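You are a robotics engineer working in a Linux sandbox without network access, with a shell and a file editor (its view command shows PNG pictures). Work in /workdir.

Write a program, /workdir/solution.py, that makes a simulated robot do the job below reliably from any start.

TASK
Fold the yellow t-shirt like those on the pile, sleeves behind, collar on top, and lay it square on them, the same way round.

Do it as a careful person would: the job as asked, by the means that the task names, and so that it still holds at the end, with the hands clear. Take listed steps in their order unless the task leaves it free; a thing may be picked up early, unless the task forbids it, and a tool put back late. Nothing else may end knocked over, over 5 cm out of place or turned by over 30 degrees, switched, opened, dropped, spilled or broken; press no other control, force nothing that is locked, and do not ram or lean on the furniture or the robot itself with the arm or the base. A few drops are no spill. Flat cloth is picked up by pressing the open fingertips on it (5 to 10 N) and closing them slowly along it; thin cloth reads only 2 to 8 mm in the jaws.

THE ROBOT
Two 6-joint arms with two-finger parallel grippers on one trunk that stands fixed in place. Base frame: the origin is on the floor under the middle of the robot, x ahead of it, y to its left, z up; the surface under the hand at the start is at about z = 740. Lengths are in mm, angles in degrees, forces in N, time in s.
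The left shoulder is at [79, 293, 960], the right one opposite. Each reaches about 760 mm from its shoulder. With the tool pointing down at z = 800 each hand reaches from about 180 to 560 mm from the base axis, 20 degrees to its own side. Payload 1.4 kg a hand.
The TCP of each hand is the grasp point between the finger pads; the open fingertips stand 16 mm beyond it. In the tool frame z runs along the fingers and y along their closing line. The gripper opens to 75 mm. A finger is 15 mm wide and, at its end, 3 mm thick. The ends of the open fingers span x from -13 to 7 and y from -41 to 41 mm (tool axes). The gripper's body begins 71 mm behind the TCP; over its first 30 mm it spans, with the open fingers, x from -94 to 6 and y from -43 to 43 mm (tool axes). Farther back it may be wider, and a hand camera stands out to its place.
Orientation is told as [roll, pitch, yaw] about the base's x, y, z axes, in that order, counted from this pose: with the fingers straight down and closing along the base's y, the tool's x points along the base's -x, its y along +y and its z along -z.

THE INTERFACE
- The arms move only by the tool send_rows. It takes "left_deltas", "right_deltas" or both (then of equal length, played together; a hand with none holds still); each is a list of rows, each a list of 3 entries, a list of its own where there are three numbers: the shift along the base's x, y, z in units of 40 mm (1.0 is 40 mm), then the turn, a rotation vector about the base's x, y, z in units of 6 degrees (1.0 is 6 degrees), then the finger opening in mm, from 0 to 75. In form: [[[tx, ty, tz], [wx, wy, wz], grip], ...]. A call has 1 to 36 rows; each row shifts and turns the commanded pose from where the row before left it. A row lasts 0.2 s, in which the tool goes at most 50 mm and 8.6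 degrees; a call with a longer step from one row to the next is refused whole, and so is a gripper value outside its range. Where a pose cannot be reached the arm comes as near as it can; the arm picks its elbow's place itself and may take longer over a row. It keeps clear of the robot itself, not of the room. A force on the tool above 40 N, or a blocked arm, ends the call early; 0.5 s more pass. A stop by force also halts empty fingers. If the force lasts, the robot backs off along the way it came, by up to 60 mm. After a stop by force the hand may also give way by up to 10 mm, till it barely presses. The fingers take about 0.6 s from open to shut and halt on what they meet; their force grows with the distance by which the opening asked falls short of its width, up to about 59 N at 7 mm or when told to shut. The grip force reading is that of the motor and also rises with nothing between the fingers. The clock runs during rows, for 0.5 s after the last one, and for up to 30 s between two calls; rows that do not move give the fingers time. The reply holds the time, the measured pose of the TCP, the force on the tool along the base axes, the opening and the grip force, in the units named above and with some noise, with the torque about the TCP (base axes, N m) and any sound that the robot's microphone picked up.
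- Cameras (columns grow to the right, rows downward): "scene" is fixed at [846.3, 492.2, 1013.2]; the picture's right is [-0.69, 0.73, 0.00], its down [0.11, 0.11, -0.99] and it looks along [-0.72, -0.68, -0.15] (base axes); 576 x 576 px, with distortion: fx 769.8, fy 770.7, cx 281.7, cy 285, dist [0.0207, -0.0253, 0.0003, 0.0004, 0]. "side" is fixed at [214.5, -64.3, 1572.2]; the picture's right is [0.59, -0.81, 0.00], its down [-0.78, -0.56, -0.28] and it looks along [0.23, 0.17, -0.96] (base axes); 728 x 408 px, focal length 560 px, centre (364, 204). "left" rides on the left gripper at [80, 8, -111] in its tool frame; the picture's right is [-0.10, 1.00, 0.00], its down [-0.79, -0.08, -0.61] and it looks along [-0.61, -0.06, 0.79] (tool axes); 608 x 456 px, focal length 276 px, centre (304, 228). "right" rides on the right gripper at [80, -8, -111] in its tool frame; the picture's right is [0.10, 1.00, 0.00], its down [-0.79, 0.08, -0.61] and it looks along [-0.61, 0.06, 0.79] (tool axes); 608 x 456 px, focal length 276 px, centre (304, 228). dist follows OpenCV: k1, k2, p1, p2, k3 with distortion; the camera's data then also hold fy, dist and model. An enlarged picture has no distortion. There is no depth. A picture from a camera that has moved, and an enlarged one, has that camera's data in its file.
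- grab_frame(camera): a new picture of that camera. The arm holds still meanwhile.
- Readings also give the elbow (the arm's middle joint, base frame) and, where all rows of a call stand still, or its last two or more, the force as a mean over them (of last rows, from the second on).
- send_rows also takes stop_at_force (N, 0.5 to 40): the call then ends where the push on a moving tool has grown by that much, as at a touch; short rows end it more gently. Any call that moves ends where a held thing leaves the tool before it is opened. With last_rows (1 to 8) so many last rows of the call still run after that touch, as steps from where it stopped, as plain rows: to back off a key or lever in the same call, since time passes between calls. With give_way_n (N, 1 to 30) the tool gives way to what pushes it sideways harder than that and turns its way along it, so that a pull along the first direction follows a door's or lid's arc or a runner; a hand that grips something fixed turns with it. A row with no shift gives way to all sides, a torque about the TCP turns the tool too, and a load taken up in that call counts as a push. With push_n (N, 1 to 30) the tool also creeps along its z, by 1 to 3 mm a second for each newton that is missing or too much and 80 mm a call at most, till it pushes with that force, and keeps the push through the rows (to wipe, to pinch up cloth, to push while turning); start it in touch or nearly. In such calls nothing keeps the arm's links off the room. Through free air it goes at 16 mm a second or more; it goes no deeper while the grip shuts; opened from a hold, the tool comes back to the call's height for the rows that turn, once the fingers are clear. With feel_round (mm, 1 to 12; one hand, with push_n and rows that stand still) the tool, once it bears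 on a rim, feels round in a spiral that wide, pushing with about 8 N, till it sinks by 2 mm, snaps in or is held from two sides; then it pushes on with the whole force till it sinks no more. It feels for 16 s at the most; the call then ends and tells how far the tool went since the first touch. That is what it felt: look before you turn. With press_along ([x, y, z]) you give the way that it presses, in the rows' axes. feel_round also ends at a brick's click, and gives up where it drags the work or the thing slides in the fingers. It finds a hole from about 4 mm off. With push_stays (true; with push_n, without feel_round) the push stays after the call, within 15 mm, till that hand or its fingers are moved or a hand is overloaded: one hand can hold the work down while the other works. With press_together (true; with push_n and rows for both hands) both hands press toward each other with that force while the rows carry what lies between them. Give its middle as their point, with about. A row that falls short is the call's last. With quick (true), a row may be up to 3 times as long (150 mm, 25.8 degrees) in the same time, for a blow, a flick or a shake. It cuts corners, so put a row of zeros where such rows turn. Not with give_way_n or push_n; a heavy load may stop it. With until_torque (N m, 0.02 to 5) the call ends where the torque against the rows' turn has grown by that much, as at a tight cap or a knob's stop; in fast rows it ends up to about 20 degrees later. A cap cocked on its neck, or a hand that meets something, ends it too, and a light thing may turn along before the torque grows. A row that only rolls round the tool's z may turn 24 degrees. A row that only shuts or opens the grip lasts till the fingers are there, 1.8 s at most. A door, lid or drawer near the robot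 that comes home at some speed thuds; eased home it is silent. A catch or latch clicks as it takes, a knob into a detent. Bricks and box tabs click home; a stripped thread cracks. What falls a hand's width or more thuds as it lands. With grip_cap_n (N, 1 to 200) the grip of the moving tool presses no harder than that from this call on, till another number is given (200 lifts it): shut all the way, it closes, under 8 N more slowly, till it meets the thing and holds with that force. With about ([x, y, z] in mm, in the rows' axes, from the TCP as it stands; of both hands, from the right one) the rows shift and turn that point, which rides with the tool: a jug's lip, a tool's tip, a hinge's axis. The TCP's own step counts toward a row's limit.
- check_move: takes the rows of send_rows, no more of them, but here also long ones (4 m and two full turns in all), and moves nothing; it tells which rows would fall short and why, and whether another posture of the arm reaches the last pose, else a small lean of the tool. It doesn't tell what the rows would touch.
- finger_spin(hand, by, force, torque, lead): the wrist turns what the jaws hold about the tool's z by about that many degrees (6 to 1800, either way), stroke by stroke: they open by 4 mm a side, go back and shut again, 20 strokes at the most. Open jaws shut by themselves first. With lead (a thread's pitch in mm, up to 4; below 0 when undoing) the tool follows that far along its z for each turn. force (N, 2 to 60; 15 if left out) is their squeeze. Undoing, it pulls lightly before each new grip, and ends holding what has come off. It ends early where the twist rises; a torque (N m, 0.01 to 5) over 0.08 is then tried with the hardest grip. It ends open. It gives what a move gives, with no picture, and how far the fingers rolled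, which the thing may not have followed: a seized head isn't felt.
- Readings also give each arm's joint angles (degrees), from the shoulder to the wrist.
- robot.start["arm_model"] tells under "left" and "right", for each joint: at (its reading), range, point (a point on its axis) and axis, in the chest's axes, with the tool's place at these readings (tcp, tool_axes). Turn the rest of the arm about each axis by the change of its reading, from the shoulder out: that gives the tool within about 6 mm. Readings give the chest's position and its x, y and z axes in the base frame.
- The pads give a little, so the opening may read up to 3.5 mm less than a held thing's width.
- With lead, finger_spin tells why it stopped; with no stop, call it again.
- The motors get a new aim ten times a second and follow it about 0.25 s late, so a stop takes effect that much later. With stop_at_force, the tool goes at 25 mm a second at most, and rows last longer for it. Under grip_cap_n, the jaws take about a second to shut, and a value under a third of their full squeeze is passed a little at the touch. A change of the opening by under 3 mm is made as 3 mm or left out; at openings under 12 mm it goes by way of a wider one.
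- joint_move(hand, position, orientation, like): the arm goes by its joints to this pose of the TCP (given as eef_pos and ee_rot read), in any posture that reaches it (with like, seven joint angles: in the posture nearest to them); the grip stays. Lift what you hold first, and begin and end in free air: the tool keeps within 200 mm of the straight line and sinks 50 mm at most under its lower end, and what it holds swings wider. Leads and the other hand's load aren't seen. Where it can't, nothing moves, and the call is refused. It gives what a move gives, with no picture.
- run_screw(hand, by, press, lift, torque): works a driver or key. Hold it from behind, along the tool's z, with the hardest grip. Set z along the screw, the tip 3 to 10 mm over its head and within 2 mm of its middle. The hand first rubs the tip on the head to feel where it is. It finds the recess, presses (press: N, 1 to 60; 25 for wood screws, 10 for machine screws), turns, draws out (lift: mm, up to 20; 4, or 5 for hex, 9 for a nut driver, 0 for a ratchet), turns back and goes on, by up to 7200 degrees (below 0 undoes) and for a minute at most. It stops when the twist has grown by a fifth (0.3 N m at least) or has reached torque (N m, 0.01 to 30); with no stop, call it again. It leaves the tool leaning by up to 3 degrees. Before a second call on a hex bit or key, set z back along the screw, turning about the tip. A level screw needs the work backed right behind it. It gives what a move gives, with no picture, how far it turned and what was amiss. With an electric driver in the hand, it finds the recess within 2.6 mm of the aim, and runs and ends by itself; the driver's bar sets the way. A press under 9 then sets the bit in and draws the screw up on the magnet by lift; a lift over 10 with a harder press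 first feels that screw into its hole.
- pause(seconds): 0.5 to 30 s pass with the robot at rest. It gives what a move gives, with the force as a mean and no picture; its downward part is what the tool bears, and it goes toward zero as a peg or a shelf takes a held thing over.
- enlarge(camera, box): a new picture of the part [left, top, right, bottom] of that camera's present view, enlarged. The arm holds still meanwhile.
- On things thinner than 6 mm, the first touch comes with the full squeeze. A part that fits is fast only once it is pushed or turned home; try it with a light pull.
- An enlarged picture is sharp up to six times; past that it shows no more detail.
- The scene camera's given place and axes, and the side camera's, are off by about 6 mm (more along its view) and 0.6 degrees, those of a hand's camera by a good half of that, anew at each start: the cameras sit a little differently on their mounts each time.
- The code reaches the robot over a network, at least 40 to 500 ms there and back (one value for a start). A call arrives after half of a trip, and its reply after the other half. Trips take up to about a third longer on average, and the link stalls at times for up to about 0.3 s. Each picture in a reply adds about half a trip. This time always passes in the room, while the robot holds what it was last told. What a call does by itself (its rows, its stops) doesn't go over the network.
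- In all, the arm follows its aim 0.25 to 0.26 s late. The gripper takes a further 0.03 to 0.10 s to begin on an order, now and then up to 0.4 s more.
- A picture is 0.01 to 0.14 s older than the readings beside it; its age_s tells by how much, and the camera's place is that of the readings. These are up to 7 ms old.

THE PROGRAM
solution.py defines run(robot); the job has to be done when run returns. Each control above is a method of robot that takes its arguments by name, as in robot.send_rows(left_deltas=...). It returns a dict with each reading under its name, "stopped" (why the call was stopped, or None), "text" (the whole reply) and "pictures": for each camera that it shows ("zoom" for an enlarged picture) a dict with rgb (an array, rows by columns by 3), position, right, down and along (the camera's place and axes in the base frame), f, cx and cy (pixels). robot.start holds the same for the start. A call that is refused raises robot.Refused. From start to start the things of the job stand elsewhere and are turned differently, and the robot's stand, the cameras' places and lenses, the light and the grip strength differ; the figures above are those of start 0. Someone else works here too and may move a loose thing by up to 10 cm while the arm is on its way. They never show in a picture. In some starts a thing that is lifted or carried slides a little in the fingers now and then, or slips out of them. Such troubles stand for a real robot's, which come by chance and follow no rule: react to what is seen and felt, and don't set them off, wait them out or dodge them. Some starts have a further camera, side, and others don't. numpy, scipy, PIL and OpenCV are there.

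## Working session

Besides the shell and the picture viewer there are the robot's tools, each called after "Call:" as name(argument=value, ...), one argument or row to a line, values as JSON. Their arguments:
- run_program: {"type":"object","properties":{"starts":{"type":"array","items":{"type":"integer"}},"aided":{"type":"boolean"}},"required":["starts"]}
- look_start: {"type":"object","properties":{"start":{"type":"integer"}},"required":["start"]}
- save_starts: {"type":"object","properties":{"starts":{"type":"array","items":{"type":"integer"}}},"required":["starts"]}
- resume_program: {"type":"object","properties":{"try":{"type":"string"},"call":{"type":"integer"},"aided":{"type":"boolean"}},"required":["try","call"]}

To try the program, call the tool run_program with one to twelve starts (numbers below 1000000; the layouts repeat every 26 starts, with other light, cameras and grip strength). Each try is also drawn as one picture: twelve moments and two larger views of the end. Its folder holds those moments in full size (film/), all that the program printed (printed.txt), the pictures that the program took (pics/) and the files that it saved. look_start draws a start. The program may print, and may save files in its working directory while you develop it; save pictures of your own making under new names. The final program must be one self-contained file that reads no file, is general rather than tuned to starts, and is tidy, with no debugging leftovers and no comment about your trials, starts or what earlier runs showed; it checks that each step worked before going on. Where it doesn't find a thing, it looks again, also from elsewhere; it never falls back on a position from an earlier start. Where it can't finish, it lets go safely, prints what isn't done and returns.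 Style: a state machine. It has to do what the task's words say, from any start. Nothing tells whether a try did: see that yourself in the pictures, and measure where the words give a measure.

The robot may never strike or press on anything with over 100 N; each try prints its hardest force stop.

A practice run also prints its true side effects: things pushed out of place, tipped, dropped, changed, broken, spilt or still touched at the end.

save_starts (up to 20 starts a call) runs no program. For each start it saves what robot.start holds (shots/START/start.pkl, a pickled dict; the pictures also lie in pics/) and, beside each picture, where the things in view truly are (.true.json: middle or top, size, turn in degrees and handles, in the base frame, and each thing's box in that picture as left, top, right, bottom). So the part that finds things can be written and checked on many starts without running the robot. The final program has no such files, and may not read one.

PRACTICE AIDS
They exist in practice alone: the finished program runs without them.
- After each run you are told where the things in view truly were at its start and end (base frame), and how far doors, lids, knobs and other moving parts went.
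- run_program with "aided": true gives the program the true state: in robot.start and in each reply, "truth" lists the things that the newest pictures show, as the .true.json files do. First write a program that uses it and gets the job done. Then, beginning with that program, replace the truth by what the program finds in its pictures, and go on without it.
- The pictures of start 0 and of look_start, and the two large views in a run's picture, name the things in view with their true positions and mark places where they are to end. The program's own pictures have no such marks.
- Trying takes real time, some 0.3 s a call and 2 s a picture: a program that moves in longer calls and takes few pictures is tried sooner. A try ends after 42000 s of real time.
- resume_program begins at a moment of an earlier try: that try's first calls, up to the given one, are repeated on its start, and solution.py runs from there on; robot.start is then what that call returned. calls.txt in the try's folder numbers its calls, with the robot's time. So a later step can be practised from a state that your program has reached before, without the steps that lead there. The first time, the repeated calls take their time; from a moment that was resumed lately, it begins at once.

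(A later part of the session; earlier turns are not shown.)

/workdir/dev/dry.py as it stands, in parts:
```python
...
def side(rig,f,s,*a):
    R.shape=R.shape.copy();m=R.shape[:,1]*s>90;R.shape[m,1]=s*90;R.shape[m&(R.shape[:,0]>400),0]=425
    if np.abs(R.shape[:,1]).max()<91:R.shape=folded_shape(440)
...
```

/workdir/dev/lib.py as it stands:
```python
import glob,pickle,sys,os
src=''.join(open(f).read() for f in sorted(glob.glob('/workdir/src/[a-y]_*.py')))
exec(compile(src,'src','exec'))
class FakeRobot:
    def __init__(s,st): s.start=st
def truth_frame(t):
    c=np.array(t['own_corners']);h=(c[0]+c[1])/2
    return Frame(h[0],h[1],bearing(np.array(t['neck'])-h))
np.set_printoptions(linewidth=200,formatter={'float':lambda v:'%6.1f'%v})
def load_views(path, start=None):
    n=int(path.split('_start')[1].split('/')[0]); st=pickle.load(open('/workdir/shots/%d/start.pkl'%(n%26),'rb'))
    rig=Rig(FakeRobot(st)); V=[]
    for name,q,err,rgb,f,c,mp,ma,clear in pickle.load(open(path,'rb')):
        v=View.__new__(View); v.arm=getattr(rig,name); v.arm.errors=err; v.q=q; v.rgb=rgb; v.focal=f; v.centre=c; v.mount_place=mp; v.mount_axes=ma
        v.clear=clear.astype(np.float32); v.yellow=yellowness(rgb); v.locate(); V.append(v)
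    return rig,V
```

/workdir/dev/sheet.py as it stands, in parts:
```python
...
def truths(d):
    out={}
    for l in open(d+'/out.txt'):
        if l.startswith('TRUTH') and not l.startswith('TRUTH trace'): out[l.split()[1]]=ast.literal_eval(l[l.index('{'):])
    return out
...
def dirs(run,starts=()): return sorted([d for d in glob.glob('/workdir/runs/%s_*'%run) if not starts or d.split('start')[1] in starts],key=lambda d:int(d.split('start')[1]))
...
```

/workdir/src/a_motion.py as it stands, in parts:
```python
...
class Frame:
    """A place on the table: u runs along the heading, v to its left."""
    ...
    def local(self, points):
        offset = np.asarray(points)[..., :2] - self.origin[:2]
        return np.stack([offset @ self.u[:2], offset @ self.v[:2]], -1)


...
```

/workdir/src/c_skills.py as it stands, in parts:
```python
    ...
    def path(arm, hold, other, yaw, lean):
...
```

View /workdir/dev/v.jpg

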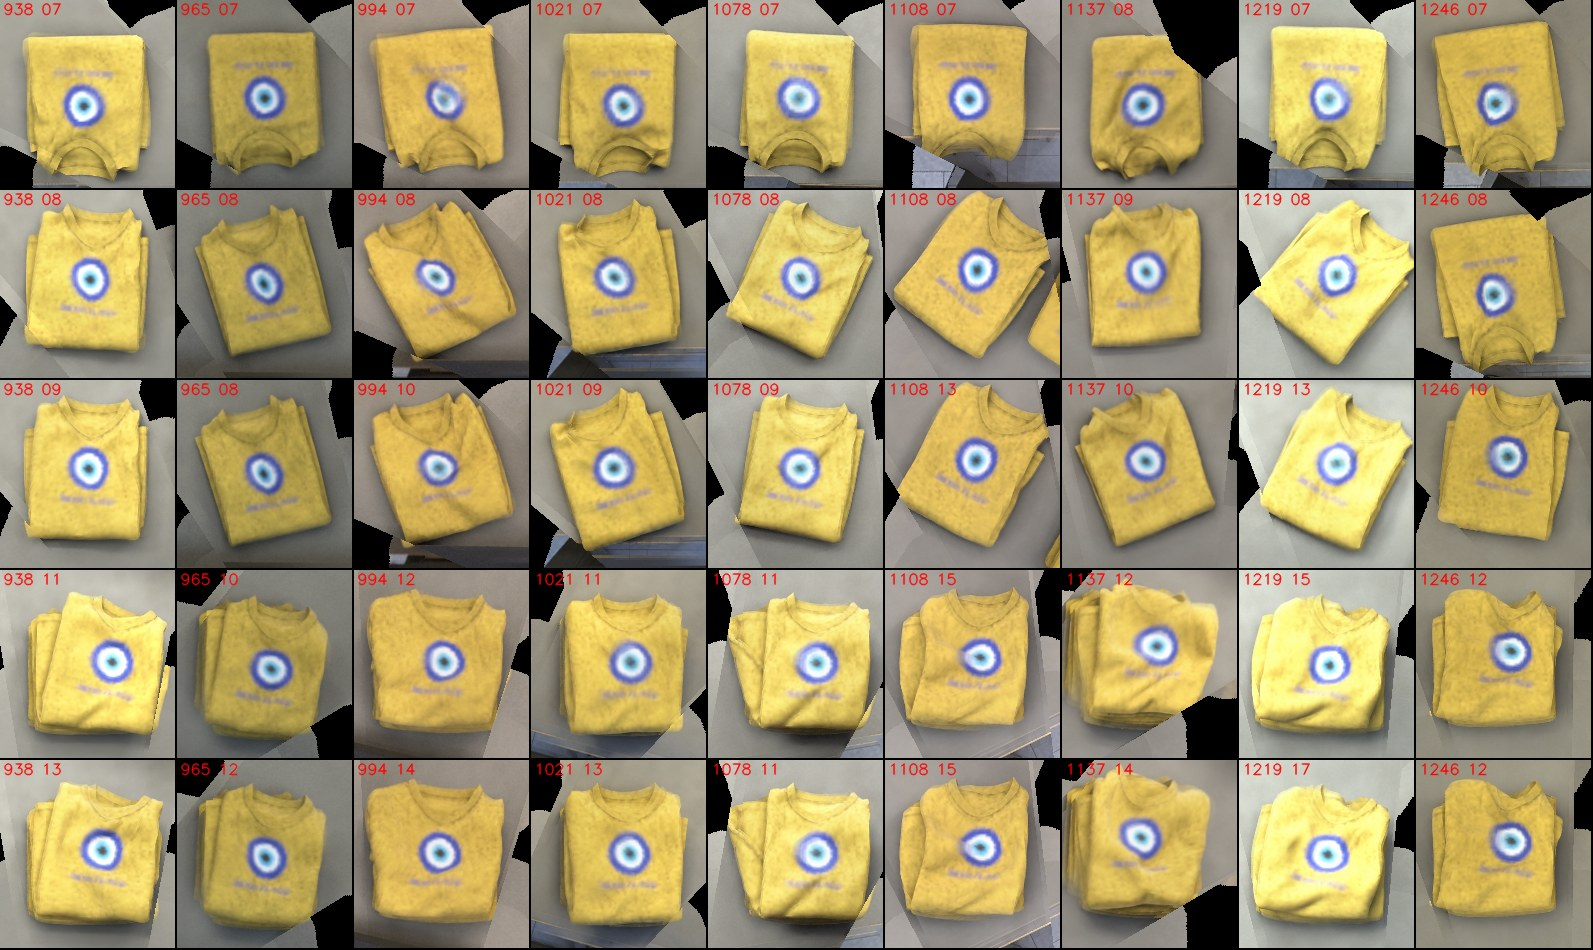

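```bash
cd /workdir && for s in 1049 1078 1108 1137 1165 1192 1219 1246; do echo == $s; grep -E '^(TROUBLE|SCOOP|OVERHANG|PACKAGE|STRIP|PILE)| check ' runs/023_start$s/out.txt | cut -c1-230; done; python3 - <<'E'
import json,glob
j=json.load(open(sorted(glob.glob('/workdir/shots/0/pics/*side.true.json'))[0]))
print(json.dumps(j)[:2500])
E
```

```text
== 1049
PILE [427.3 -344.9] -15.5 L 216 W 179 neck 5 like 1.7 800.5341799279782
  #37 check right hand would fall short: row 1 (row 1: the arm would meet the other arm; short by 5.0 mm and 1.0 degrees; another posture of the arm reaches the last pose)
TROUBLE check_side Trouble('the right hand does not reach [480.0 -73.0 935.0]')
TROUBLE check_side Trouble('the right hand does not reach [480.0 -73.0 935.0]')
TROUBLE check_side Trouble('the right hand does not reach [480.0 -73.0 935.0]')
== 1078
PILE [352.7 -508.3] -11.5 L 214 W 178 neck 3 like 1.5 802.2747870671748
  #81 check left hand would fall short: row 1 (row 1: the arm would meet the other arm; short by 17.0 mm and 4.0 degrees; no clear posture reaches the last pose from here; it does with the tool turned by [-22.0, -20.0, 6.0] degree
  #82 check left hand would fall short: row 1, 4 (row 1: the arm would meet the other arm; short by 17.0 mm and 4.0 degrees; no clear posture reaches the last pose from here; it does with the tool turned by [-22.0, -20.0, 6.0] deg
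  #83 check left hand would fall short: row 1, 2, 3, 4, 5, 6, 7, 8, 9 (row 1: the arm would meet the other arm; short by 26.0 mm and 4.0 degrees; another posture of the arm reaches the last pose)
  #84 check left hand would fall short: row 1, 2, 3, 4, 5, 6, 7, 8, 9, 10, 11 (row 1: the arm would meet the other arm; short by 20.0 mm and 3.0 degrees; another posture of the arm reaches the last pose)
TROUBLE check_side Trouble('left hand out of reach, approached as far as the arm can: row 1 (row 1: the arm would meet the other arm; short by 29.0 mm and 2.0 degrees)')
STRIP [479.7 6.5] -1.5 L 433 W 168 neck 1 like -1.0 [[-89, -85, -85, -83, -83, -81, -81, -79, -79], [83, 83, 85, 85, 85, 83, 81, 77, 73]]
STRIP [464.2 4.9] -1.7 L 441 W 166 neck -1 like 2.6 [[-89, -87, -85, -83, -83, -81, -81, -79, -77], [85, 85, 85, 85, 83, 83, 81, 77, 73]]
  #157 check right hand would fall short: row 29, 30, 31, 32, 33, 34 (row 29: the arm would meet the robot's body; short by 7.0 mm and 0.0 degrees; another posture of the arm reaches the last pose)
  #158 check right hand would fall short: row 31 (row 31: the arm would meet the robot's body; short by 13.0 mm and 2.0 degrees; another posture of the arm reaches the last pose)
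PACKAGE [318.7 9.4] 176.7 L 221 W 176 neck -1 like 2.6
PACKAGE [402.0 -220.8] -24.5 L 217 W 178 neck 1 like 2.1
PACKAGE [407.4 -228.0] -10.4 L 219 W 174 neck 1 like 2.0
PILE [352.2 -509.8] -11.8 L 214 W 178 neck 3 like 1.6 802.6606190111851
SCOOP 6.5 [391.9 -275.5 762.4]
OVERHANG [-3.0 6.5 18.0 12.0]
== 1108
PILE [430.7 -394.5] -30.6 L 214 W 178 neck 4 like 2.1 798.5404857048335
STRIP [490.3 7.8] 2.1 L 441 W 170 neck 3 like 2.7 [[-87, -87, -85, -85, -83, -83, -85, -87, -87], [79, 83, 89, 87, 87, 87, 85, 81, 79]]
STRIP [464.5 1.5] 0.7 L 443 W 170 neck 3 like 2.5 [[-91, -87, -85, -85, -83, -83, -85, -87, -87], [81, 85, 89, 87, 87, 87, 85, 81, 77]]
  #149 check left hand would fall short: row 29, 30, 31, 32, 33, 34 (row 29: the arm would meet the robot's body; short by 5.0 mm and 0.0 degrees; another posture of the arm reaches the last pose) right hand would fall short: row 
  #150 check left hand would fall short: row 31 (row 31: the arm would meet the robot's body; short by 14.0 mm and 2.0 degrees; another posture of the arm reaches the last pose)
PACKAGE [320.6 -3.3] 178.4 L 202 W 178 neck -5 like 1.6
PACKAGE [491.3 -180.1] -36.8 L 231 W 180 neck -3 like 2.0
PACKAGE [560.7 -158.3] -28.0 L 229 W 178 neck -3 like 2.1
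PILE [430.3 -394.2] -30.4 L 215 W 178 neck 4 like 2.0 798.8277313602393
TROUBLE lay_on Trouble('the jaws do not hold all layers of the shirt')
PACKAGE [559.3 -157.4] -28.1 L 231 W 182 neck -3 like 2.4
PILE [427.7 -396.4] -29.8 L 214 W 180 neck 3 like 2.0 798.4985605254253
TROUBLE lay_on Trouble('the jaws do not hold all layers of the shirt')
PACKAGE [559.7 -155.9] -28.3 L 231 W 178 neck -5 like 2.4
PILE [425.9 -397.2] -29.3 L 215 W 178 neck -1 like 2.1 798.7548504530312
SCOOP 5.3 [531.1 -194.5 760.1]
OVERHANG [-3.0 8.2 10.0 12.0]
== 1137
PILE [508.8 -578.4] 18.6 L 218 W 178 neck 5 like 1.7 795.1282910678874
STRIP [482.6 -3.0] 0.6 L 435 W 168 neck 5 like 2.2 [[-81, -83, -83, -85, -85, -85, -85, -83, -81], [83, 83, 83, 85, 85, 83, 83, 85, 83]]
STRIP [455.8 -1.5] 0.9 L 432 W 172 neck 7 like 2.5 [[-83, -83, -87, -87, -89, -87, -85, -81, -75], [85, 85, 85, 85, 87, 85, 85, 85, 81]]
  #145 check left hand would fall short: row 23, 24, 25, 26, 27, 28, 29, 30, 31, 32, 33, 34 (row 23: the arm would meet the robot's body; short by 7.0 mm and 0.0 degrees; another posture of the arm reaches the last pose) right han
  #146 check left hand would fall short: row 26, 27, 28, 29, 30, 31, 32, 33, 34 (row 26: the arm would meet the robot's body; short by 3.0 mm and 0.0 degrees; another posture of the arm reaches the last pose) right hand would fall
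  #147 check left hand would fall short: row 28, 29, 30, 31, 32, 33, 34 (row 28: the arm would meet the robot's body; short by 5.0 mm and 0.0 degrees; another posture of the arm reaches the last pose) right hand would fall short: 
  #148 check left hand would fall short: row 30, 31 (row 30: the arm would meet the robot's body; short by 8.0 mm and 0.0 degrees; another posture of the arm reaches the last pose)
TROUBLE fold_collar Trouble("left hand out of reach, approached as far as the arm can: row 8 (row 8: the arm would meet the robot's body; short by 6.0 mm and 0.0 degrees)")
STRIP [245.5 -32.2] 7.6 L 58 W 164 neck 59 like -0.9 [[-37, -61, -65], [103, 107, -41]]
PACKAGE [320.4 3.5] -173.5 L 223 W 178 neck 13 like 0.3
PACKAGE [420.1 -287.3] 2.0 L 216 W 178 neck -11 like -0.7
PACKAGE [422.4 -301.7] 20.0 L 219 W 178 neck -10 like -1.4
PILE [511.6 -580.0] 18.5 L 214 W 174 neck 5 like 2.3 796.46724134221
SCOOP 6.4 [433.2 -350.5 764.4]
OVERHANG [-1.0 5.4 46.0 -10.0]
OVERHANG [1.0 8.1 32.0 -8.0]
OVERHANG [-1.0 7.2 32.0 -8.0]
== 1165
TROUBLE find_pile Trouble('the left hand does not reach [380.0 250.0 1000.0]')
TROUBLE find_pile Trouble('the left hand does not reach [380.0 250.0 1000.0]')
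TROUBLE find_pile Trouble('the left hand does not reach [380.0 250.0 1000.0]')
== 1192
PILE [473.0 -488.6] -18.8 L 212 W 182 neck 3 like 1.9 802.3714116259101
TROUBLE fold_side Trouble('right hand out of reach, approached as far as the arm can: row 7 (row 7: the arm would meet the other arm; short by 13.0 mm and 3.0 degrees)')
TROUBLE check_side Trouble('the left hand does not reach [480.0 117.0 935.0]')
TROUBLE check_side Trouble('the left hand does not reach [480.0 117.0 935.0]')
TROUBLE check_side Trouble('the left hand does not reach [480.0 117.0 935.0]')
== 1219
PILE [501.4 -497.4] -29.8 L 214 W 178 neck 5 like 1.8 800.6684410539448
STRIP [486.1 1.3] -0.8 L 441 W 178 neck -1 like 1.2 [[-95, -93, -91, -89, -87, -85, -83, -81, -75], [87, 91, 91, 91, 91, 87, 85, 81, 77]]
STRIP [464.6 -1.3] -1.8 L 441 W 180 neck -3 like 1.4 [[-95, -95, -93, -91, -89, -87, -85, -81, -77], [89, 93, 93, 93, 91, 87, 85, 81, 77]]
  #149 check left hand would fall short: row 31, 32, 33 (row 31: the arm would meet the robot's body; short by 10.0 mm and 2.0 degrees; another posture of the arm reaches the last pose) right hand would fall short: row 28, 29, 30,
  #150 check right hand would fall short: row 30, 31, 32, 33 (row 30: the arm would meet the robot's body; short by 5.0 mm and 0.0 degrees; another posture of the arm reaches the last pose)
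PACKAGE [317.1 0.1] 178.6 L 228 W 182 neck -3 like 2.4
PACKAGE [489.4 -250.5] -40.6 L 226 W 182 neck -1 like 2.6
PACKAGE [632.4 -246.1] -27.2 L 226 W 184 neck 1 like 3.0
PILE [500.9 -498.6] -29.8 L 218 W 179 neck 5 like 2.0 797.9532399114108
TROUBLE lay_on Trouble('the jaws do not hold all layers of the shirt')
PACKAGE [632.7 -246.5] -27.1 L 225 W 182 neck -1 like 2.6
PILE [502.2 -498.7] -29.3 L 215 W 180 neck 4 like 2.1 798.7973262444607
TROUBLE lay_on Trouble('the jaws do not hold all layers of the shirt')
PACKAGE [632.6 -243.9] -27.0 L 226 W 180 neck -3 like 2.6
PILE [501.9 -498.6] -29.8 L 214 W 178 neck 5 like 2.0 799.604914040313
SCOOP 4.8 [604.0 -285.0 760.6]
OVERHANG [-3.0 4.2 20.0 6.0]
OVERHANG [-3.0 3.7 20.0 6.0]
OVERHANG [-3.0 3.0 20.0 4.0]
== 1246
PILE [486.1 -345.6] -9.9 L 216 W 182 neck 4 like 2.0 800.8459237362833
STRIP [496.9 33.4] 11.9 L 445 W 178 neck 1 like 2.4 [[-95, -97, -95, -91, -89, -87, -85, -83, -77], [93, 95, 93, 91, 91, 89, 85, 81, 75]]
STRIP [461.8 14.8] 7.4 L 446 W 182 neck 5 like 2.6 [[-99, -101, -99, -93, -91, -89, -85, -81, -75], [101, 101, 95, 93, 91, 89, 85, 83, 79]]
  #146 check left hand would fall short: row 26, 27, 28, 29, 30, 31, 32, 33, 34 (row 26: the arm would meet the robot's body; short by 7.0 mm and 0.0 degrees; another posture of the arm reaches the last pose)
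  #147 check left hand would fall short: row 27, 28, 29, 30, 31, 32, 33, 34 (row 27: the arm would meet the robot's body; short by 5.0 mm and 0.0 degrees; another posture of the arm reaches the last pose)
  #148 check left hand would fall short: row 29, 30, 31, 32, 33, 34 (row 29: the arm would meet the robot's body; short by 6.0 mm and 0.0 degrees; another posture of the arm reaches the last pose)
  #149 check left hand would fall short: row 30, 31 (row 30: the arm would meet the robot's body; short by 3.0 mm and 0.0 degrees; another posture of the arm reaches the last pose)
PACKAGE [303.8 -5.2] -172.1 L 238 W 196 neck -1 like 0.4
TROUBLE line_up Trouble('the right hand does not reach [304.0 -5.0 818.0]')
PACKAGE [303.0 -3.8] -171.9 L 239 W 194 neck 1 like 0.0
PACKAGE [442.8 -98.2] -24.8 L 235 W 194 neck -3 like 1.2
PACKAGE [516.4 -73.4] -8.7 L 234 W 194 neck -1 like 1.5
PILE [486.3 -346.3] -10.0 L 217 W 182 neck 4 like 2.1 800.2944969747026
SCOOP 4.5 [500.5 -131.2 764.1]
OVERHANG [-1.0 2.5 4.0 10.0]
{"time_s": 0.0, "things": [{"name": "yellow t-shirt", "centre": [519.0, 19.0, 742.0], "corners": [[266.0, 151.0, 742.0], [313.0, -179.0, 742.0], [668.0, -215.0, 743.0], [597.0, 285.0, 743.0]], "top_z": 748.0, "own_corners": [[313.0, -179.0, 742.0], [266.0, 151.0, 742.0], [597.0, 285.0, 743.0], [668.0, -215.0, 743.0]], "lies_open": 1.0, "neck": [720.0, 47.0, 742.0], "box": [270, 51, 615, 362]}, {"name": "folded yellow t-shirt", "centre": [456.0, -316.0, 792.0], "size": [189.0, 229.0, 21.0], "yaw": -99.0, "tilt": 0, "foot_top_z": [782.0, 802.0], "box": [607, 247, 709, 408]}, {"name": "folded yellow t-shirt", "centre": [458.0, -329.0, 771.0], "size": [189.0, 229.0, 21.0], "yaw": -98.0, "tilt": 0, "foot_top_z": [758.0, 783.0]}, {"name": "folded yellow t-shirt", "centre": [464.0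, -325.0, 750.0], "size": [189.0, 229.0, 21.0], "yaw": -100.0, "tilt": 0, "foot_top_z": [738.0, 762.0]}]}
```

```bash
cd /workdir && python3 - <<'E'
import pickle
p=pickle.load(open('dev/piles.pkl','rb'))
import json,glob,numpy as np
for n in range(26):
    T=[]
    for f in sorted(glob.glob('/workdir/shots/%d/pics/*.true.json'%n)):
        j=json.load(open(f));T+=j if isinstance(j,list) else j.get('things',[])
    t=[t for t in T if 'own_corners' in t][0];c=np.array(t['own_corners']);h=(c[0]+c[1])/2;d=np.array(t['neck'])-h
    print(n,h[:2].round(),round(np.degrees(np.arctan2(d[1],d[0]))),p.get(n))
E
ls runs/023_start1021; tail -20 runs/023_start1021/printed.txt
```

```text
0 [290. -14.] 8 (456.0, -316.0, -99.0)
1 [215.  40.] 4 (297.0, -368.0, -99.0)
2 [274.  80.] 15 (540.0, -360.0, -93.0)
3 [184.  -2.] -5 (382.0, -492.0, -72.0)
4 [198.  28.] 1 (444.0, -409.0, -104.0)
5 [233. 104.] -3 (368.0, -347.0, -96.0)
6 [253.  44.] 16 (318.0, -292.0, -79.0)
7 [258. -12.] -6 (344.0, -413.0, -75.0)
8 [258.  -4.] 19 (367.0, -401.0, -103.0)
9 [234.   6.] 19 (415.0, -348.0, -107.0)
10 [270. -13.] 18 (399.0, -400.0, -95.0)
11 [245. 186.] -19 (384.0, -370.0, -81.0)
12 [278.  46.] -19 (357.0, -496.0, -101.0)
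13 [258.  98.] -9 (371.0, -384.0, -90.0)
14 [282. 132.] 6 (519.0, -360.0, -97.0)
15 [210.   4.] -6 (388.0, -470.0, -91.0)
16 [289.  94.] -3 (421.0, -392.0, -121.0)
17 [272.  63.] 5 (433.0, -355.0, -112.0)
18 [305.  92.] 3 (435.0, -304.0, -106.0)
19 [267.  -8.] -8 (491.0, -580.0, -74.0)
20 [224.  14.] 2 (406.0, -447.0, -90.0)
21 [ 302. -132.] -1 (405.0, -557.0, -96.0)
22 [187.  30.] 3 None
23 [257. -70.] -7 (507.0, -489.0, -118.0)
24 [274.  82.] 6 (475.0, -348.0, -101.0)
25 [309. 112.] -2 (492.0, -352.0, -91.0)
calls.txt
film
film.png
out.txt
pics
printed.txt
s_063_fold_side.jpg
s_065_fold_side.jpg
s_075_fold_side.jpg
s_077_fold_side.jpg
s_079_fold_side.jpg
s_097_fold_side.jpg
s_099_fold_side.jpg
s_109_fold_side.jpg
s_111_fold_side.jpg
s_113_fold_side.jpg
s_147_fold_collar.jpg
s_152_fold_collar.jpg
s_154_fold_collar.jpg
s_232_scoop.jpg
solution.py
st_000_find_shirt.pkl
st_020_find_pile.pkl
st_036_centre_shirt.pkl
st_046_check_flat.pkl
st_054_centre_shirt.pkl
st_054_fold_side.pkl
st_079_check_side.pkl
st_087_fold_side.pkl
st_113_check_side.pkl
st_121_draw_in.pkl
st_131_check_strip.pkl
st_139_fold_collar.pkl
st_154_check_package.pkl
st_168_line_up.pkl
st_177_check_package.pkl
st_189_line_up.pkl
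st_197_check_package.pkl
st_209_check_pile.pkl
st_209_line_up.pkl
st_221_lay_on.pkl
st_234_inspect.pkl
st_254_inspect.pkl
st_275_inspect.pkl
st_287_finish.pkl
v_01_find_shirt.pkl
v_02_find_pile.pkl
v_03_check_flat.pkl
v_04_check_side.pkl
v_05_check_side.pkl
v_06_check_strip.pkl
v_07_check_package.pkl
v_08_check_package.pkl
v_09_check_package.pkl
v_10_check_pile.pkl
v_11_inspect.pkl
v_12_inspect.pkl
v_13_inspect.pkl
The shirt lies folded on the pile.
```

```bash
cd /workdir && ls runs/023_start1021/film runs/023_start1021/pics | head -40; python3 - <<'E'
import sys; sys.path.insert(0,'/workdir/dev')
from sheet import *
for d in dirs('023'):
    T=truths(d); k=[x for x in T if 'inspect' in x]
    if not k: continue
    p0=list(T.values())[0]['pile']; f=Frame(*p0[0][:2],p0[1]+90)
    hi=[l for l in open(d+'/out.txt')][0].split("'high':")[1][:4]
    for x in (k[0],k[-1]):
        t=T[x]; print(d[-9:],hi,x,'shirt',f.local(t['centre']),'neck',f.local(t['neck']),'hem',f.local(np.array(t['c'][:2])).ravel(),'pile',f.local(t['pile'][0]),t['pile'][1]-p0[1],'top',t['top'])
E
```

```text
runs/023_start1021/film:
00_0s.png
01_29s.png
02_54s.png
03_77s.png
04_93s.png
05_114s.png
06_133s.png
07_161s.png
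08_183s.png
09_245s.png
10_305s.png
11_370s.png

runs/023_start1021/pics:
000_left.json
000_left.png
000_right.json
000_right.png
000_scene.json
000_scene.png
000_side.json
000_side.png
003_left.json
003_left.png
004_right.json
004_right.png
008_left.json
008_left.png
009_right.json
009_right.png
012_left.json
012_left.png
013_right.json
013_right.png
017_left.json
017_left.png
018_right.json
018_right.png
021_left.json
_start938  95, 11_inspect shirt [  -5.4  -31.3] neck [  95.6  -67.1] hem [  82.8   24.4   65.6  -85.7] pile [  -0.7   -6.0] 2.0 top 840.0
_start938  95, 13_inspect shirt [  -4.7  -25.3] neck [ 101.2  -57.8] hem [  83.5   30.4   67.5  -83.6] pile [  -0.7   -6.0] 2.0 top 838.0
_start965  75, 10_inspect shirt [  -5.9  -14.9] neck [  96.7  -35.6] hem [  84.3   16.8   76.9  -45.0] pile [   0.5  -18.0] 4.0 top 847.0
_start965  75, 12_inspect shirt [  -5.6  -14.0] neck [  99.9  -32.4] hem [  84.6   17.7   77.8  -45.3] pile [   0.5  -18.0] 4.0 top 843.0
_start994  115 12_inspect shirt [  -2.7   -3.5] neck [ 110.1  -20.4] hem [  78.6   84.6   67.6  -61.0] pile [   0.7  -22.5] 2.0 top 843.0
_start994  115 14_inspect shirt [  -3.7   -3.4] neck [ 110.1  -20.4] hem [  78.6   84.6   67.8  -60.0] pile [   0.7  -22.5] 2.0 top 843.0
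start1021  95, 11_inspect shirt [  -8.6   -9.1] neck [ 104.8  -14.6] hem [  61.6   40.4   66.5  -53.0] pile [   0.2   -3.2] 1.0 top 836.0
start1021  95, 13_inspect shirt [  -9.6   -8.8] neck [ 105.8  -14.9] hem [  62.8   41.2   66.5  -53.0] pile [   0.4   -2.2] 1.0 top 835.0
start1078  115 11_inspect shirt [  -5.4  -14.3] neck [ 103.4  -28.8] hem [  87.8  125.0   76.4  -52.4] pile [   0.0    0.0] 0.0 top 845.0
start1078  115 11_inspect shirt [  -5.4  -14.3] neck [ 103.4  -28.8] hem [  87.8  125.0   76.4  -52.4] pile [   0.0    0.0] 0.0 top 845.0
start1108  95, 15_inspect shirt [ -13.4  -18.5] neck [ 103.1  -27.9] hem [  65.5   46.3   58.7  -51.1] pile [  -0.8  -18.0] 5.0 top 848.0
start1108  95, 15_inspect shirt [ -13.4  -18.5] neck [ 103.1  -27.9] hem [  65.5   46.3   58.7  -51.1] pile [  -0.8  -18.0] 5.0 top 848.0
start1137  75, 12_inspect shirt [  -0.7  -27.9] neck [ 102.7  -40.9] hem [  65.3   28.1   77.3  -46.1] pile [   3.4  -35.3] 7.0 top 845.0
start1137  75, 14_inspect shirt [  -2.6  -20.1] neck [ 101.2  -28.0] hem [  65.4   32.2   76.9  -43.9] pile [   3.4  -35.3] 7.0 top 842.0
start1219  75, 15_inspect shirt [ -10.2   -4.3] neck [  94.8  -35.6] hem [  74.4   47.5   54.9  -50.1] pile [   1.6  -26.4] 5.0 top 848.0
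start1219  75, 17_inspect shirt [ -10.7   -3.4] neck [  94.4  -34.8] hem [  75.7   49.3   54.9  -50.1] pile [   1.6  -26.4] 5.0 top 843.0
start1246  115 12_inspect shirt [  -9.8   -1.9] neck [  68.1  -20.4] hem [  70.7   50.4   54.8  -61.7] pile [  -1.2   -9.4] 1.0 top 845.0
start1246  115 12_inspect shirt [  -9.8   -1.9] neck [  68.1  -20.4] hem [  70.7   50.4   54.8  -61.7] pile [  -1.2   -9.4] 1.0 top 845.0
```

View /workdir/runs/023_start965/film.png

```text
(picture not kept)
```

```bash
cd /workdir && sed -n 1,216p dev/x_resume.py | cut -c1-220 | head -220; for r in 016 017 018 019 020 021 022; do echo == $r; tail -5 runs/${r}_start625/solution.py | cut -c1-300; done
```

```text
def resumed(robot, run, views):
    spy = Spy(robot); n = int(run.split('start')[1])
    if 'arm_model' not in robot.start:
        st = pickle.load(open('/workdir/shots/%d/start.pkl' % (n % 26), 'rb')); spy.start = {**st, **robot.start}; say('model from shots')
    rig = Rig(spy)
    for name, q, err, *_ in pickle.load(open('/workdir/runs/%s/v_%s.pkl' % (run, views), 'rb')): getattr(rig, name).errors = err
    if type(robot).__name__ != 'Dry':
        for a in rig.arms: rig.resume(a)
    return rig

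def see(rig, name, c, angle=0):
    V = look(rig, *[mirrored(rig, (x, 125, 935), -90, -18, np.clip(c[1], -60, 60)) for x in (c[0] - 35, c[0] + 35)])
    f = Frame(c[0], c[1], 0); picture(name, V, f, ((-150, 150), (-150, 150)), 740); tell(rig, name); keep(name, V)
    cv2.imwrite(name + '_raw.jpg', np.concatenate([V[0].rgb[:230, 130:480][::-1, ::-1, ::-1], V[1].rgb[:230, 130:480][::-1, ::-1, ::-1]], 0))
    if type(rig.robot.r).__name__ == 'Dry': return np.r_[c[:2], 740], 0, 216, 198
    pa = Patch(V, f, (0, 0), 752, ((-200, 200), (-200, 200))); iu, iv = np.nonzero(pa.mask)
    (cu, cv_), (a, b), ang = cv2.minAreaRect(np.c_[pa.us[iu], pa.vs[iv]].astype(np.float32))
    while wrap(ang - angle) > 45: ang -= 90; a, b = b, a
    while wrap(ang - angle) < -45: ang += 90; a, b = b, a
    c = f.point(cu, cv_); say('SEE', name, c, round(ang, 1), round(a), round(b), 'fill', round(pa.mask.sum() * 4 / a / b, 2))
    return c, ang, a, b

def twirl(rig, arm, c, to, angle, force, z=748, grip=75):
    b = bearing((c + to) / 2 - arm.points[0]); n = int(max(abs(angle) / 6, np.linalg.norm(to - c) / 12)) + 2
    path = [Pose(np.r_[(c + t * (to - c))[:2], z], attitude(0, 0, b + (t - .5) * angle), grip, force) for t in np.r_[0, ease(n)]]
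    path = arm.within_reach(path)
    rig.travel({arm: arm.within_reach([path[0].but(70 * UP, press=0)])[0], rig.other(arm): rig.rest(rig.other(arm))})
    rig.go({arm: path[0].but(45 * UP, press=0)})
    touch(rig, {arm: path[0].but(press=0)}, force); dz = arm.goal.tip[2] - z; say('touch z', arm.goal.tip[2])
    rig.follow({arm: [p.but(dz * UP) for p in path[1:]]})
    rig.carry({arm: [arm.goal.but(k * UP, press=0) for k in (0, 8, 25, 50)]})

def scoop_pose(rig, arm, edge, inward, g, lean, pitch=0):
    d = heading(inward); b = bearing(edge - arm.points[0]); yaw = b + wrap(2 * (inward - 90 - b)) / 2
    for lean in range(lean, -1, -5):
      for pitch in range(pitch, 45, 10):
        axes = turn(np.cross(UP, d), -lean) @ attitude(0, -pitch, yaw); c = turn(np.cross(UP, d), -lean) @ d
        pose = Pose(edge - 12 * d + 2 * UP + c * g / 2, axes, g)
        if all(arm.solve(p, arm.zero) is not None for p in (pose.but(50 * UP), pose.but(35 * d))) and rig.allows({arm: [pose.but(60 * UP), pose.but(-5 * UP, press=4), pose.but(35 * d - 5 * UP, press=4)]}):
            say('scoop', arm.name, lean, pitch); return pose, lean, pitch, yaw
      pitch = 0
    raise Trouble('no scoop')

def scoop(rig, poses, d, under, clear=2.5):
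    rig.go({a: p.but(22 * UP) for a, p in poses.items()}); rig.settle(poses)
    rig.follow({a: [p.but(h * UP) for h in (18, 13, 9, 5, 2, -1, -4, -6)] for a, p in poses.items()})
    say('touch dz', [round(a.pose().tip[2] - p.tip[2], 1) for a, p in poses.items()])
    rig.follow({a: [a.goal.but((a.pose().tip[2] + clear - a.goal.tip[2]) * UP)] * 2 for a in poses})
    say('raised dz', [round(a.pose().tip[2] - p.tip[2], 1) for a, p in poses.items()])
    rig.go({a: a.goal.but(d * (12 + under)) for a in poses}, speed=6)
    say('slid dz', [round(a.pose().tip[2] - p.tip[2], 1) for a, p in poses.items()])
    rig.follow({a: [a.goal.but(grip=(1 - t) * a.goal.grip, press=0) for t in np.arange(1, 7) / 6] for a in poses}); say('PINCH scoop', [a.gap for a in poses])

def unhand(rig, arms, d, wipe=0):
    """d: horizontal direction away from the cloth"""
    paths = {}
    for a in arms:
        c = closing_line(a.goal, -d + UP)
        p = [a.goal.but(c * k / 2 * (0, 0, 1), grip=k) for k in (14, 22, 30)]
        p += [p[-1].but((d + .15 * UP) * k) for k in (8, 18, 30, 45)]
        paths[a] = p + [p[-1].but(k * UP) for k in (15, 40)]
    rig.carry(paths)

def drag_up(rig, c, ang, W, q, P):
    R = rig.right; p = Frame(c[0], c[1], ang); edge = p.point(0, -W / 2)
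    rig.travel({rig.left: rig.rest(rig.left), R: rig.rest(R)})
    pose, lean, pitch, yaw = scoop_pose(rig, R, edge, ang + 90, 55, P['lean'])
    rig.travel({R: pose.but(70 * UP)}); scoop(rig, {R: pose}, p.v, P['under']); snap(rig, 'right', 'k0')
    def at(tip, h, lean): return Pose(tip, turn(heading(h), lean) @ attitude(0, -pitch, h), 0)
    depth = -p.local(R.goal.tip)[1]; say('grip at', depth)
    start = R.goal.tip.copy(); high = P['high']
    over = q.point(108, 94, high); lift = start + 0.45 * (over - start); lift[2] = high - 15
    rig.carry(rig.route({R: at(lift, (ang + q.angle) / 2, lean)}, {R: at(over, q.angle, lean)}, speed=18)); snap(rig, 'scene', 'k1'); snap(rig, 'right', 'k1r')
    rig.carry(rig.route({R: at(q.point(108, 10, high - P['drop']), q.angle, lean)}, speed=14)); snap(rig, 'scene', 'k2'); snap(rig, 'right', 'k2r')
    rig.carry(rig.route({R: at(q.point(108, -depth, 818), q.angle, lean)}, speed=14)); snap(rig, 'right', 'k3r')
    unhand(rig, [R], -q.v)

def see_pile(rig, name, q):
    V = pile_views(rig, q.point(114, 0), 825, q.angle); keep(name, V)
    picture(name, V, q, ((-35, 265), (-150, 150)), 802, [q.point(np.array([0, 0, 229, 229]), np.array([-94, 94, 94, -94]))]); tell(rig, name)
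    cv2.imwrite(name + '_raw.jpg', np.concatenate([V[0].rgb[:230, 130:480][::-1, ::-1, ::-1], V[2].rgb[:230, 130:480][::-1, ::-1, ::-1]], 0))

def pitch_flip(rig, c, ang, L, W, P):
    f = Frame(*(c - L / 2 * heading(ang))[:2], ang); v = 62; g = 45
    def axes(a, roll): return turn(f.v, -roll) @ attitude(0, -27, f.angle - a.side * 90)
    for roll in range(35, -1, -5):
        cl = turn(f.v, -roll) @ f.u
        poses = {a: Pose(f.point(-12, a.side * v, TABLE + 5) + cl * g / 2, axes(a, roll), g) for a in rig.arms}
        if rig.allows({a: [p.but(50 * UP), p.but(-4 * UP, press=4), p.but(30 * f.u - 4 * UP, press=4)] for a, p in poses.items()}): break
    say('flip roll', roll)
    rig.travel({a: p.but(55 * UP) for a, p in poses.items()}); scoop(rig, poses, f.u, 15)
    def station(u, z, roll): return {a: Pose(f.point(u, a.side * v, z), axes(a, roll), 0) for a in rig.arms}
    rig.carry(rig.route(station(25, 830, roll / 2), station(0, 975, 0), speed=22)); snap(rig, 'scene', 'p1')
    rig.carry(rig.route(station(70, 935, -10), station(205, 760, -25), speed=20)); snap(rig, 'right', 'p2')
    unhand(rig, rig.arms, f.u)

def roll_flip(rig, c, ang, W, P):
    A = rig.left; p = Frame(c[0], c[1], ang); edge = p.point(0, W / 2)
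    rig.travel({rig.left: rig.rest(rig.left), rig.right: rig.rest(rig.right)})
    pose, lean, pitch, yaw = scoop_pose(rig, A, edge, ang - 90, 55, P['lean'])
    rig.travel({A: pose.but(70 * UP)}); scoop(rig, {A: pose}, -p.v, P['under'])
    def at(v, z, lean): return {A: Pose(p.point(0, v, z), turn(p.u, -lean) @ attitude(0, -pitch, yaw), 0)}
    H = 743 + P['H']; v0 = p.local(A.goal.tip)[1]
    rig.carry(rig.route(at(v0 + 15, 743 + P['H'] * .6, lean / 2), at(v0 + 30, H, 0), speed=18)); snap(rig, 'scene', 'r1')
    rig.carry(rig.route(at(v0 - 70, H - 15, -15), speed=18)); snap(rig, 'scene', 'r2')
    rig.carry(rig.route(at(v0 - 170, 758, -30), speed=18)); snap(rig, 'scene', 'r3')
    unhand(rig, [A], -p.v)
    return p.point(0, v0 - 170 + v0)

Q625 = Frame(*(np.array([297, -368, 0]) - 114.5 * heading(-9))[:2], -9)
def guarded(f):
    def run(robot):
        try: f(robot)
        except Exception as e:
            import traceback; say(traceback.format_exc()); print('TROUBLE', str(e)[:150])
    return run

def collar_fold(rig, f, W, P):
    g = P['g']; up = P['up']; poses, yaws, leans = {}, {}, {}
    for a in rig.arms:
        inward = f.angle - a.side * P['ang']
        poses[a], yaws[a], leans[a] = edge_pose(a, f.point(up, a.side * (W / 2 + 5), CLOTH), inward, g, 2.5, 0)
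    say('leans', leans.values())
    rig.travel({a: a.within_reach([p.but(50 * UP)])[0] for a, p in poses.items()})
    touch(rig, poses, 6); shut(rig, {a: -a.side * f.v for a in poses}); say('PINCH collar', rig.left.gap, rig.right.gap)
    snap(rig, 'right', 'c0')
    T = ease(20); paths = {}
    for a in poses:
        u0, v0 = f.local(a.goal.tip); z0 = a.goal.tip[2]; r = (u0 - P['end']) / 2; paths[a] = []
        for t in T:
            x = np.pi * t; tip = f.point(u0 - r + r * np.cos(x), v0 + a.side * P['spread'] * np.sin(min(x * 2, np.pi / 2)), z0 + P['h'] * np.sin(x) ** P['pw'] + P['zend'] * t)
            paths[a].append(Pose(tip, attitude(0, -(leans[a] + t * (P['lend'] - leans[a])), yaws[a] + t * (f.angle - a.side * P['yend'] - yaws[a])), 0))
        paths[a] = a.within_reach(paths[a])
    say('allowed', rig.allows(paths))
    rig.follow({a: p[:10] for a, p in paths.items()}); snap(rig, 'scene', 'c1')
    rig.follow({a: p[10:] for a, p in paths.items()}); snap(rig, 'scene', 'c2'); say('GAPS', rig.left.gap, rig.right.gap)
    rig.carry({a: [a.goal.but(grip=k) for k in (12, 20, 26)] + [a.goal.but(-k * f.u + k * .1 * UP, grip=26) for k in np.linspace(.2, 1, 5) * P['wipe']] + [a.goal.but(-P['wipe'] * f.u + k * UP, grip=26) for k in (15, 35, 
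    return f.point(105, 0)

def spin2(rig, c, to, start, angle, holds, force=4):
    """two shut hands press at holds (local to c/start) and turn about c"""
    n = int(abs(angle) / 5) + 2; paths = {}
    for a, h in holds.items():
        tips = [Frame(*(c + t * (to - c))[:2], start + t * angle).point(*(np.array(h) * (1 + .02 * min(1, 6 * t))), 746) for t in np.r_[0, ease(n)]]
        paths[a] = a.within_reach([Pose(p, attitude(0, -25, -a.side * 75), 0, force) for p in tips])
    say('spin allowed', rig.allows({a: [p[0].but(60 * UP)] + p for a, p in paths.items()}))
    rig.travel({a: a.within_reach([p[0].but(60 * UP, press=0)])[0] for a, p in paths.items()})
    touch(rig, {a: p[0].but(press=0) for a, p in paths.items()}, force)
    rig.follow({a: [x.but((a.goal.tip[2] - 746) * UP) for x in p[1:]] for a, p in paths.items()})
    rig.carry({a: [a.goal.but(k * UP, press=0) for k in (0, 8, 25, 50)] for a in rig.arms})

def collar_over(rig, f, L, P):
    """f: frame at the collar tips, u toward the hem"""
    g = P['hg']; v = P['v']; lean = 27; roll = P['hroll']
    def axes(a, roll): return turn(f.v, -roll) @ attitude(0, -lean, f.angle - a.side * 90)
    c = turn(f.v, -roll) @ f.u
    poses = {a: Pose(f.point(P['edge'] - 6, a.side * v, TABLE + 2) + c * g / 2, axes(a, roll + 2), g) for a in rig.arms}
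    rig.travel({a: p.but(50 * UP) for a, p in poses.items()})
    if roll > 10: scoop(rig, poses, f.u, 12, 1.0)
    else: touch(rig, poses, 7); shut(rig, {a: f.u for a in poses})
    say('PINCH half', rig.left.gap, rig.right.gap); z0 = np.mean([a.goal.tip[2] for a in poses]); snap(rig, 'right', 'c0')
    def station(u, z, roll, dv=0): return {a: Pose(f.point(u, a.side * (v + 2) + dv, z), axes(a, roll), 0) for a in rig.arms}
    H = P['H']; u0 = P['x0'] - f.origin[0]
    rig.go(station(25, 800, roll / 2), station(u0, 743 + H, 0), speed=22)
    h0 = H - 45; u1 = u0 + 100
    rig.go(station(u1, 743 + h0, -10), speed=22)
    V = [shoot(rig, a) for a in rig.arms]; keep('f2', V); tell(rig, 'lifted'); snap(rig, 'scene', 'c1')
    hem = f.local(np.array(shirt_truth(rig)['own_corners'])[:2].mean(0))
    if type(rig.robot.r).__name__ == 'Dry': hem = np.array([258, 0])
    end = hem[0] + P['over']; path = {a: [] for a in rig.arms}; ze = z0 + P['hz']
    for t in ease(12):
        u = u1 + (end - u1) * np.sin(t * np.pi / 2) ** 1.15; z = ze + (743 + h0 - ze) * max(0, np.cos(t * np.pi / 2)) ** 1.15
        for a, p in station(u, z, -10 + t * (P['rend'] + 10), hem[1] * t).items(): path[a].append(p)
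    path = {a: a.within_reach(x) for a, x in path.items()}; say('half allowed', rig.allows(path))
    rig.follow(path); snap(rig, 'scene', 'c2'); say('GAPS', rig.left.gap, rig.right.gap)
    rig.carry({a: letting_go(a.goal, f.u, P['fwipe']) for a in rig.arms})
    return f.point(hem[0] - 105, hem[1])

def collar_fold2(rig, f, tips, P):
    """tips: u of the collar tips, v of the neck"""
    g = P['g']; poses, yaws, leans = {}, {}, {}
    for a in rig.arms:
        inward = f.angle - a.side * P['ang']; outer = f.point(tips[0] - P['back'], tips[1] + a.side * P['v'], CLOTH) - 5 * heading(inward)
        poses[a], yaws[a], leans[a] = edge_pose(a, outer, inward, g, 2.5, 0)
    say('leans', leans.values(), yaws.values())
    rig.travel({a: a.within_reach([p.but(45 * UP)])[0] for a, p in poses.items()})
    touch(rig, poses, 6); shut(rig, {a: -f.u for a in poses}); say('PINCH collar', rig.left.gap, rig.right.gap)
    snap(rig, 'right', 'c0')
    T = ease(20); paths = {}
    for a in poses:
        u0, v0 = f.local(a.goal.tip); z0 = a.goal.tip[2]; r = (u0 - P['end']) / 2; paths[a] = []
        for t in T:
            x = np.pi * t; tip = f.point(u0 - r + r * np.cos(x), v0 - t * tips[1] + a.side * P['spread'] * np.sin(min(x * 2, np.pi / 2)), z0 + P['h'] * np.sin(x) ** P['pw'] + P['zend'] * t)
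            paths[a].append(Pose(tip, turn(f.v, -P['rend'] * t) @ attitude(0, -(leans[a] + t * (P['lend'] - leans[a])), yaws[a] + t * (f.angle - a.side * P['yend'] - yaws[a])), 0))
        paths[a] = a.within_reach(paths[a])
    say('allowed', rig.allows(paths))
    rig.follow({a: p[:10] for a, p in paths.items()}); snap(rig, 'scene', 'c1')
    rig.follow({a: p[10:] for a, p in paths.items()}); snap(rig, 'scene', 'c2'); snap(rig, 'right', 'c3'); say('GAPS', rig.left.gap, rig.right.gap)
    rig.carry({a: letting_go(a.goal, -f.u, P['wipe']) for a in poses})
    return f.point(105, 0)

def end_flip(rig, c, ang, L, P):
    f = Frame(*(c - L / 2 * heading(ang))[:2], ang); v = P['v']; g = P['g']
    def axes(a, roll): return turn(f.v, -roll) @ attitude(0, -27, f.angle - a.side * 90)
    for roll in range(P['roll'], -1, -5):
        cl = turn(f.v, -roll) @ f.u
        poses = {a: Pose(f.point(-10, a.side * v, TABLE + 3) + cl * g / 2, axes(a, roll), g) for a in rig.arms}
        if rig.allows({a: [p.but(50 * UP), p.but(-4 * UP, press=4), p.but(30 * f.u - 4 * UP, press=4)] for a, p in poses.items()}): break
    say('flip roll', roll)
    rig.travel({a: p.but(55 * UP) for a, p in poses.items()}); scoop(rig, poses, f.u, P['under'], P['clear']); snap(rig, 'right', 'c0')
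    def station(u, z, roll): return {a: Pose(f.point(u, a.side * (v + 2), z), axes(a, roll), 0) for a in rig.arms}
    rig.carry(rig.route(station(40, 830, roll / 2), station(10, 950, 0), speed=20)); snap(rig, 'scene', 'c1')
    rig.carry(rig.route(station(90, 905, -10), station(200, 768, -25), speed=18)); snap(rig, 'scene', 'c2'); snap(rig, 'right', 'c3')
    unhand(rig, rig.arms, f.u)
    return f.point(115, 0)
== 016
    c, a, L, W = see(rig, 's1', c, a)
    twirl(rig, rig.left, c, np.array([390., 0, 740]), -180 - a - 9, 4)
    c, a, L, W = see(rig, 's2', np.array([390., 0, 740]))
    drag_up(rig, c, a, W, Q625, dict(lean=45, under=20, high=865, drop=15))
    see_pile(rig, 's3', Q625)
== 017
    c, a, L, W = see(rig, 's1', c, a)
    twirl(rig, rig.left, c, np.array([390., 0, 740]), -180 - a - 9, 4)
    c, a, L, W = see(rig, 's2', np.array([390., 0, 740]))
    drag_up(rig, c, a, W, Q625, dict(lean=45, under=20, high=865, drop=15))
    see_pile(rig, 's3', Q625)
== 018
    c, a, L, W = see(rig, 's1', c + (30, 0, 0))
    twirl(rig, rig.left, c, np.array([390., 0, 740]), -180 - a - 9, 3)
    c, a, L, W = see(rig, 's2', np.array([390., 0, 740]))
    drag_up(rig, c, a, W, Q625, dict(lean=45, under=20, high=890, drop=15))
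    see_pile(rig, 's3', Q625)
== 019
        f = Frame(*(neck - 16 * heading(a))[:2], a); say(f.origin, f.angle)
    c = collar_over(rig, f, 450, dict(hg=36, v=70, hroll=0, edge=12, H=235, x0=250, over=-25, hz=24, rend=-10, fwipe=25))
    c, a, L, W = see(rig, 's1', c)
    drag_up(rig, c, a, W, Frame(*Q625.point(0, -15)[:2], -9), dict(lean=45, under=20, high=900, drop=15))
    see_pile(rig, 's3', Q625)
== 020
        f = Frame(*(neck - 16 * heading(a))[:2], a); say(f.origin, f.angle)
    c = collar_over(rig, f, 450, dict(hg=36, v=70, hroll=0, edge=12, H=235, x0=250, over=-25, hz=24, rend=-10, fwipe=25))
    c, a, L, W = see(rig, 's1', c)
    drag_up(rig, c, a, W, Frame(*Q625.point(0, -15)[:2], -9), dict(lean=45, under=20, high=900, drop=15))
    see_pile(rig, 's3', Q625)
== 021
        c, a, L, W = see(rig, 's1', np.array([400., 10, 740]))
        c = end_flip(rig, c, a, L, dict(v=66, g=45, roll=40, under=42, clear=0.5))
        c, a, L, W = see(rig, 's2', c)
    drag_up(rig, c, a, W, Frame(*Q625.point(0, -15)[:2], -9), dict(lean=45, under=20, high=900, drop=15))
    see_pile(rig, 's3', Q625)
== 022
        c, a, L, W = see(rig, 's1', np.array([400., 10, 740]))
        c = end_flip(rig, c, a, L, dict(v=66, g=45, roll=40, under=42, clear=0.5))
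        c, a, L, W = see(rig, 's2', c)
    drag_up(rig, c, a, W, Frame(*Q625.point(0, -15)[:2], -9), dict(lean=45, under=20, high=900, drop=15))
    see_pile(rig, 's3', Q625)
```

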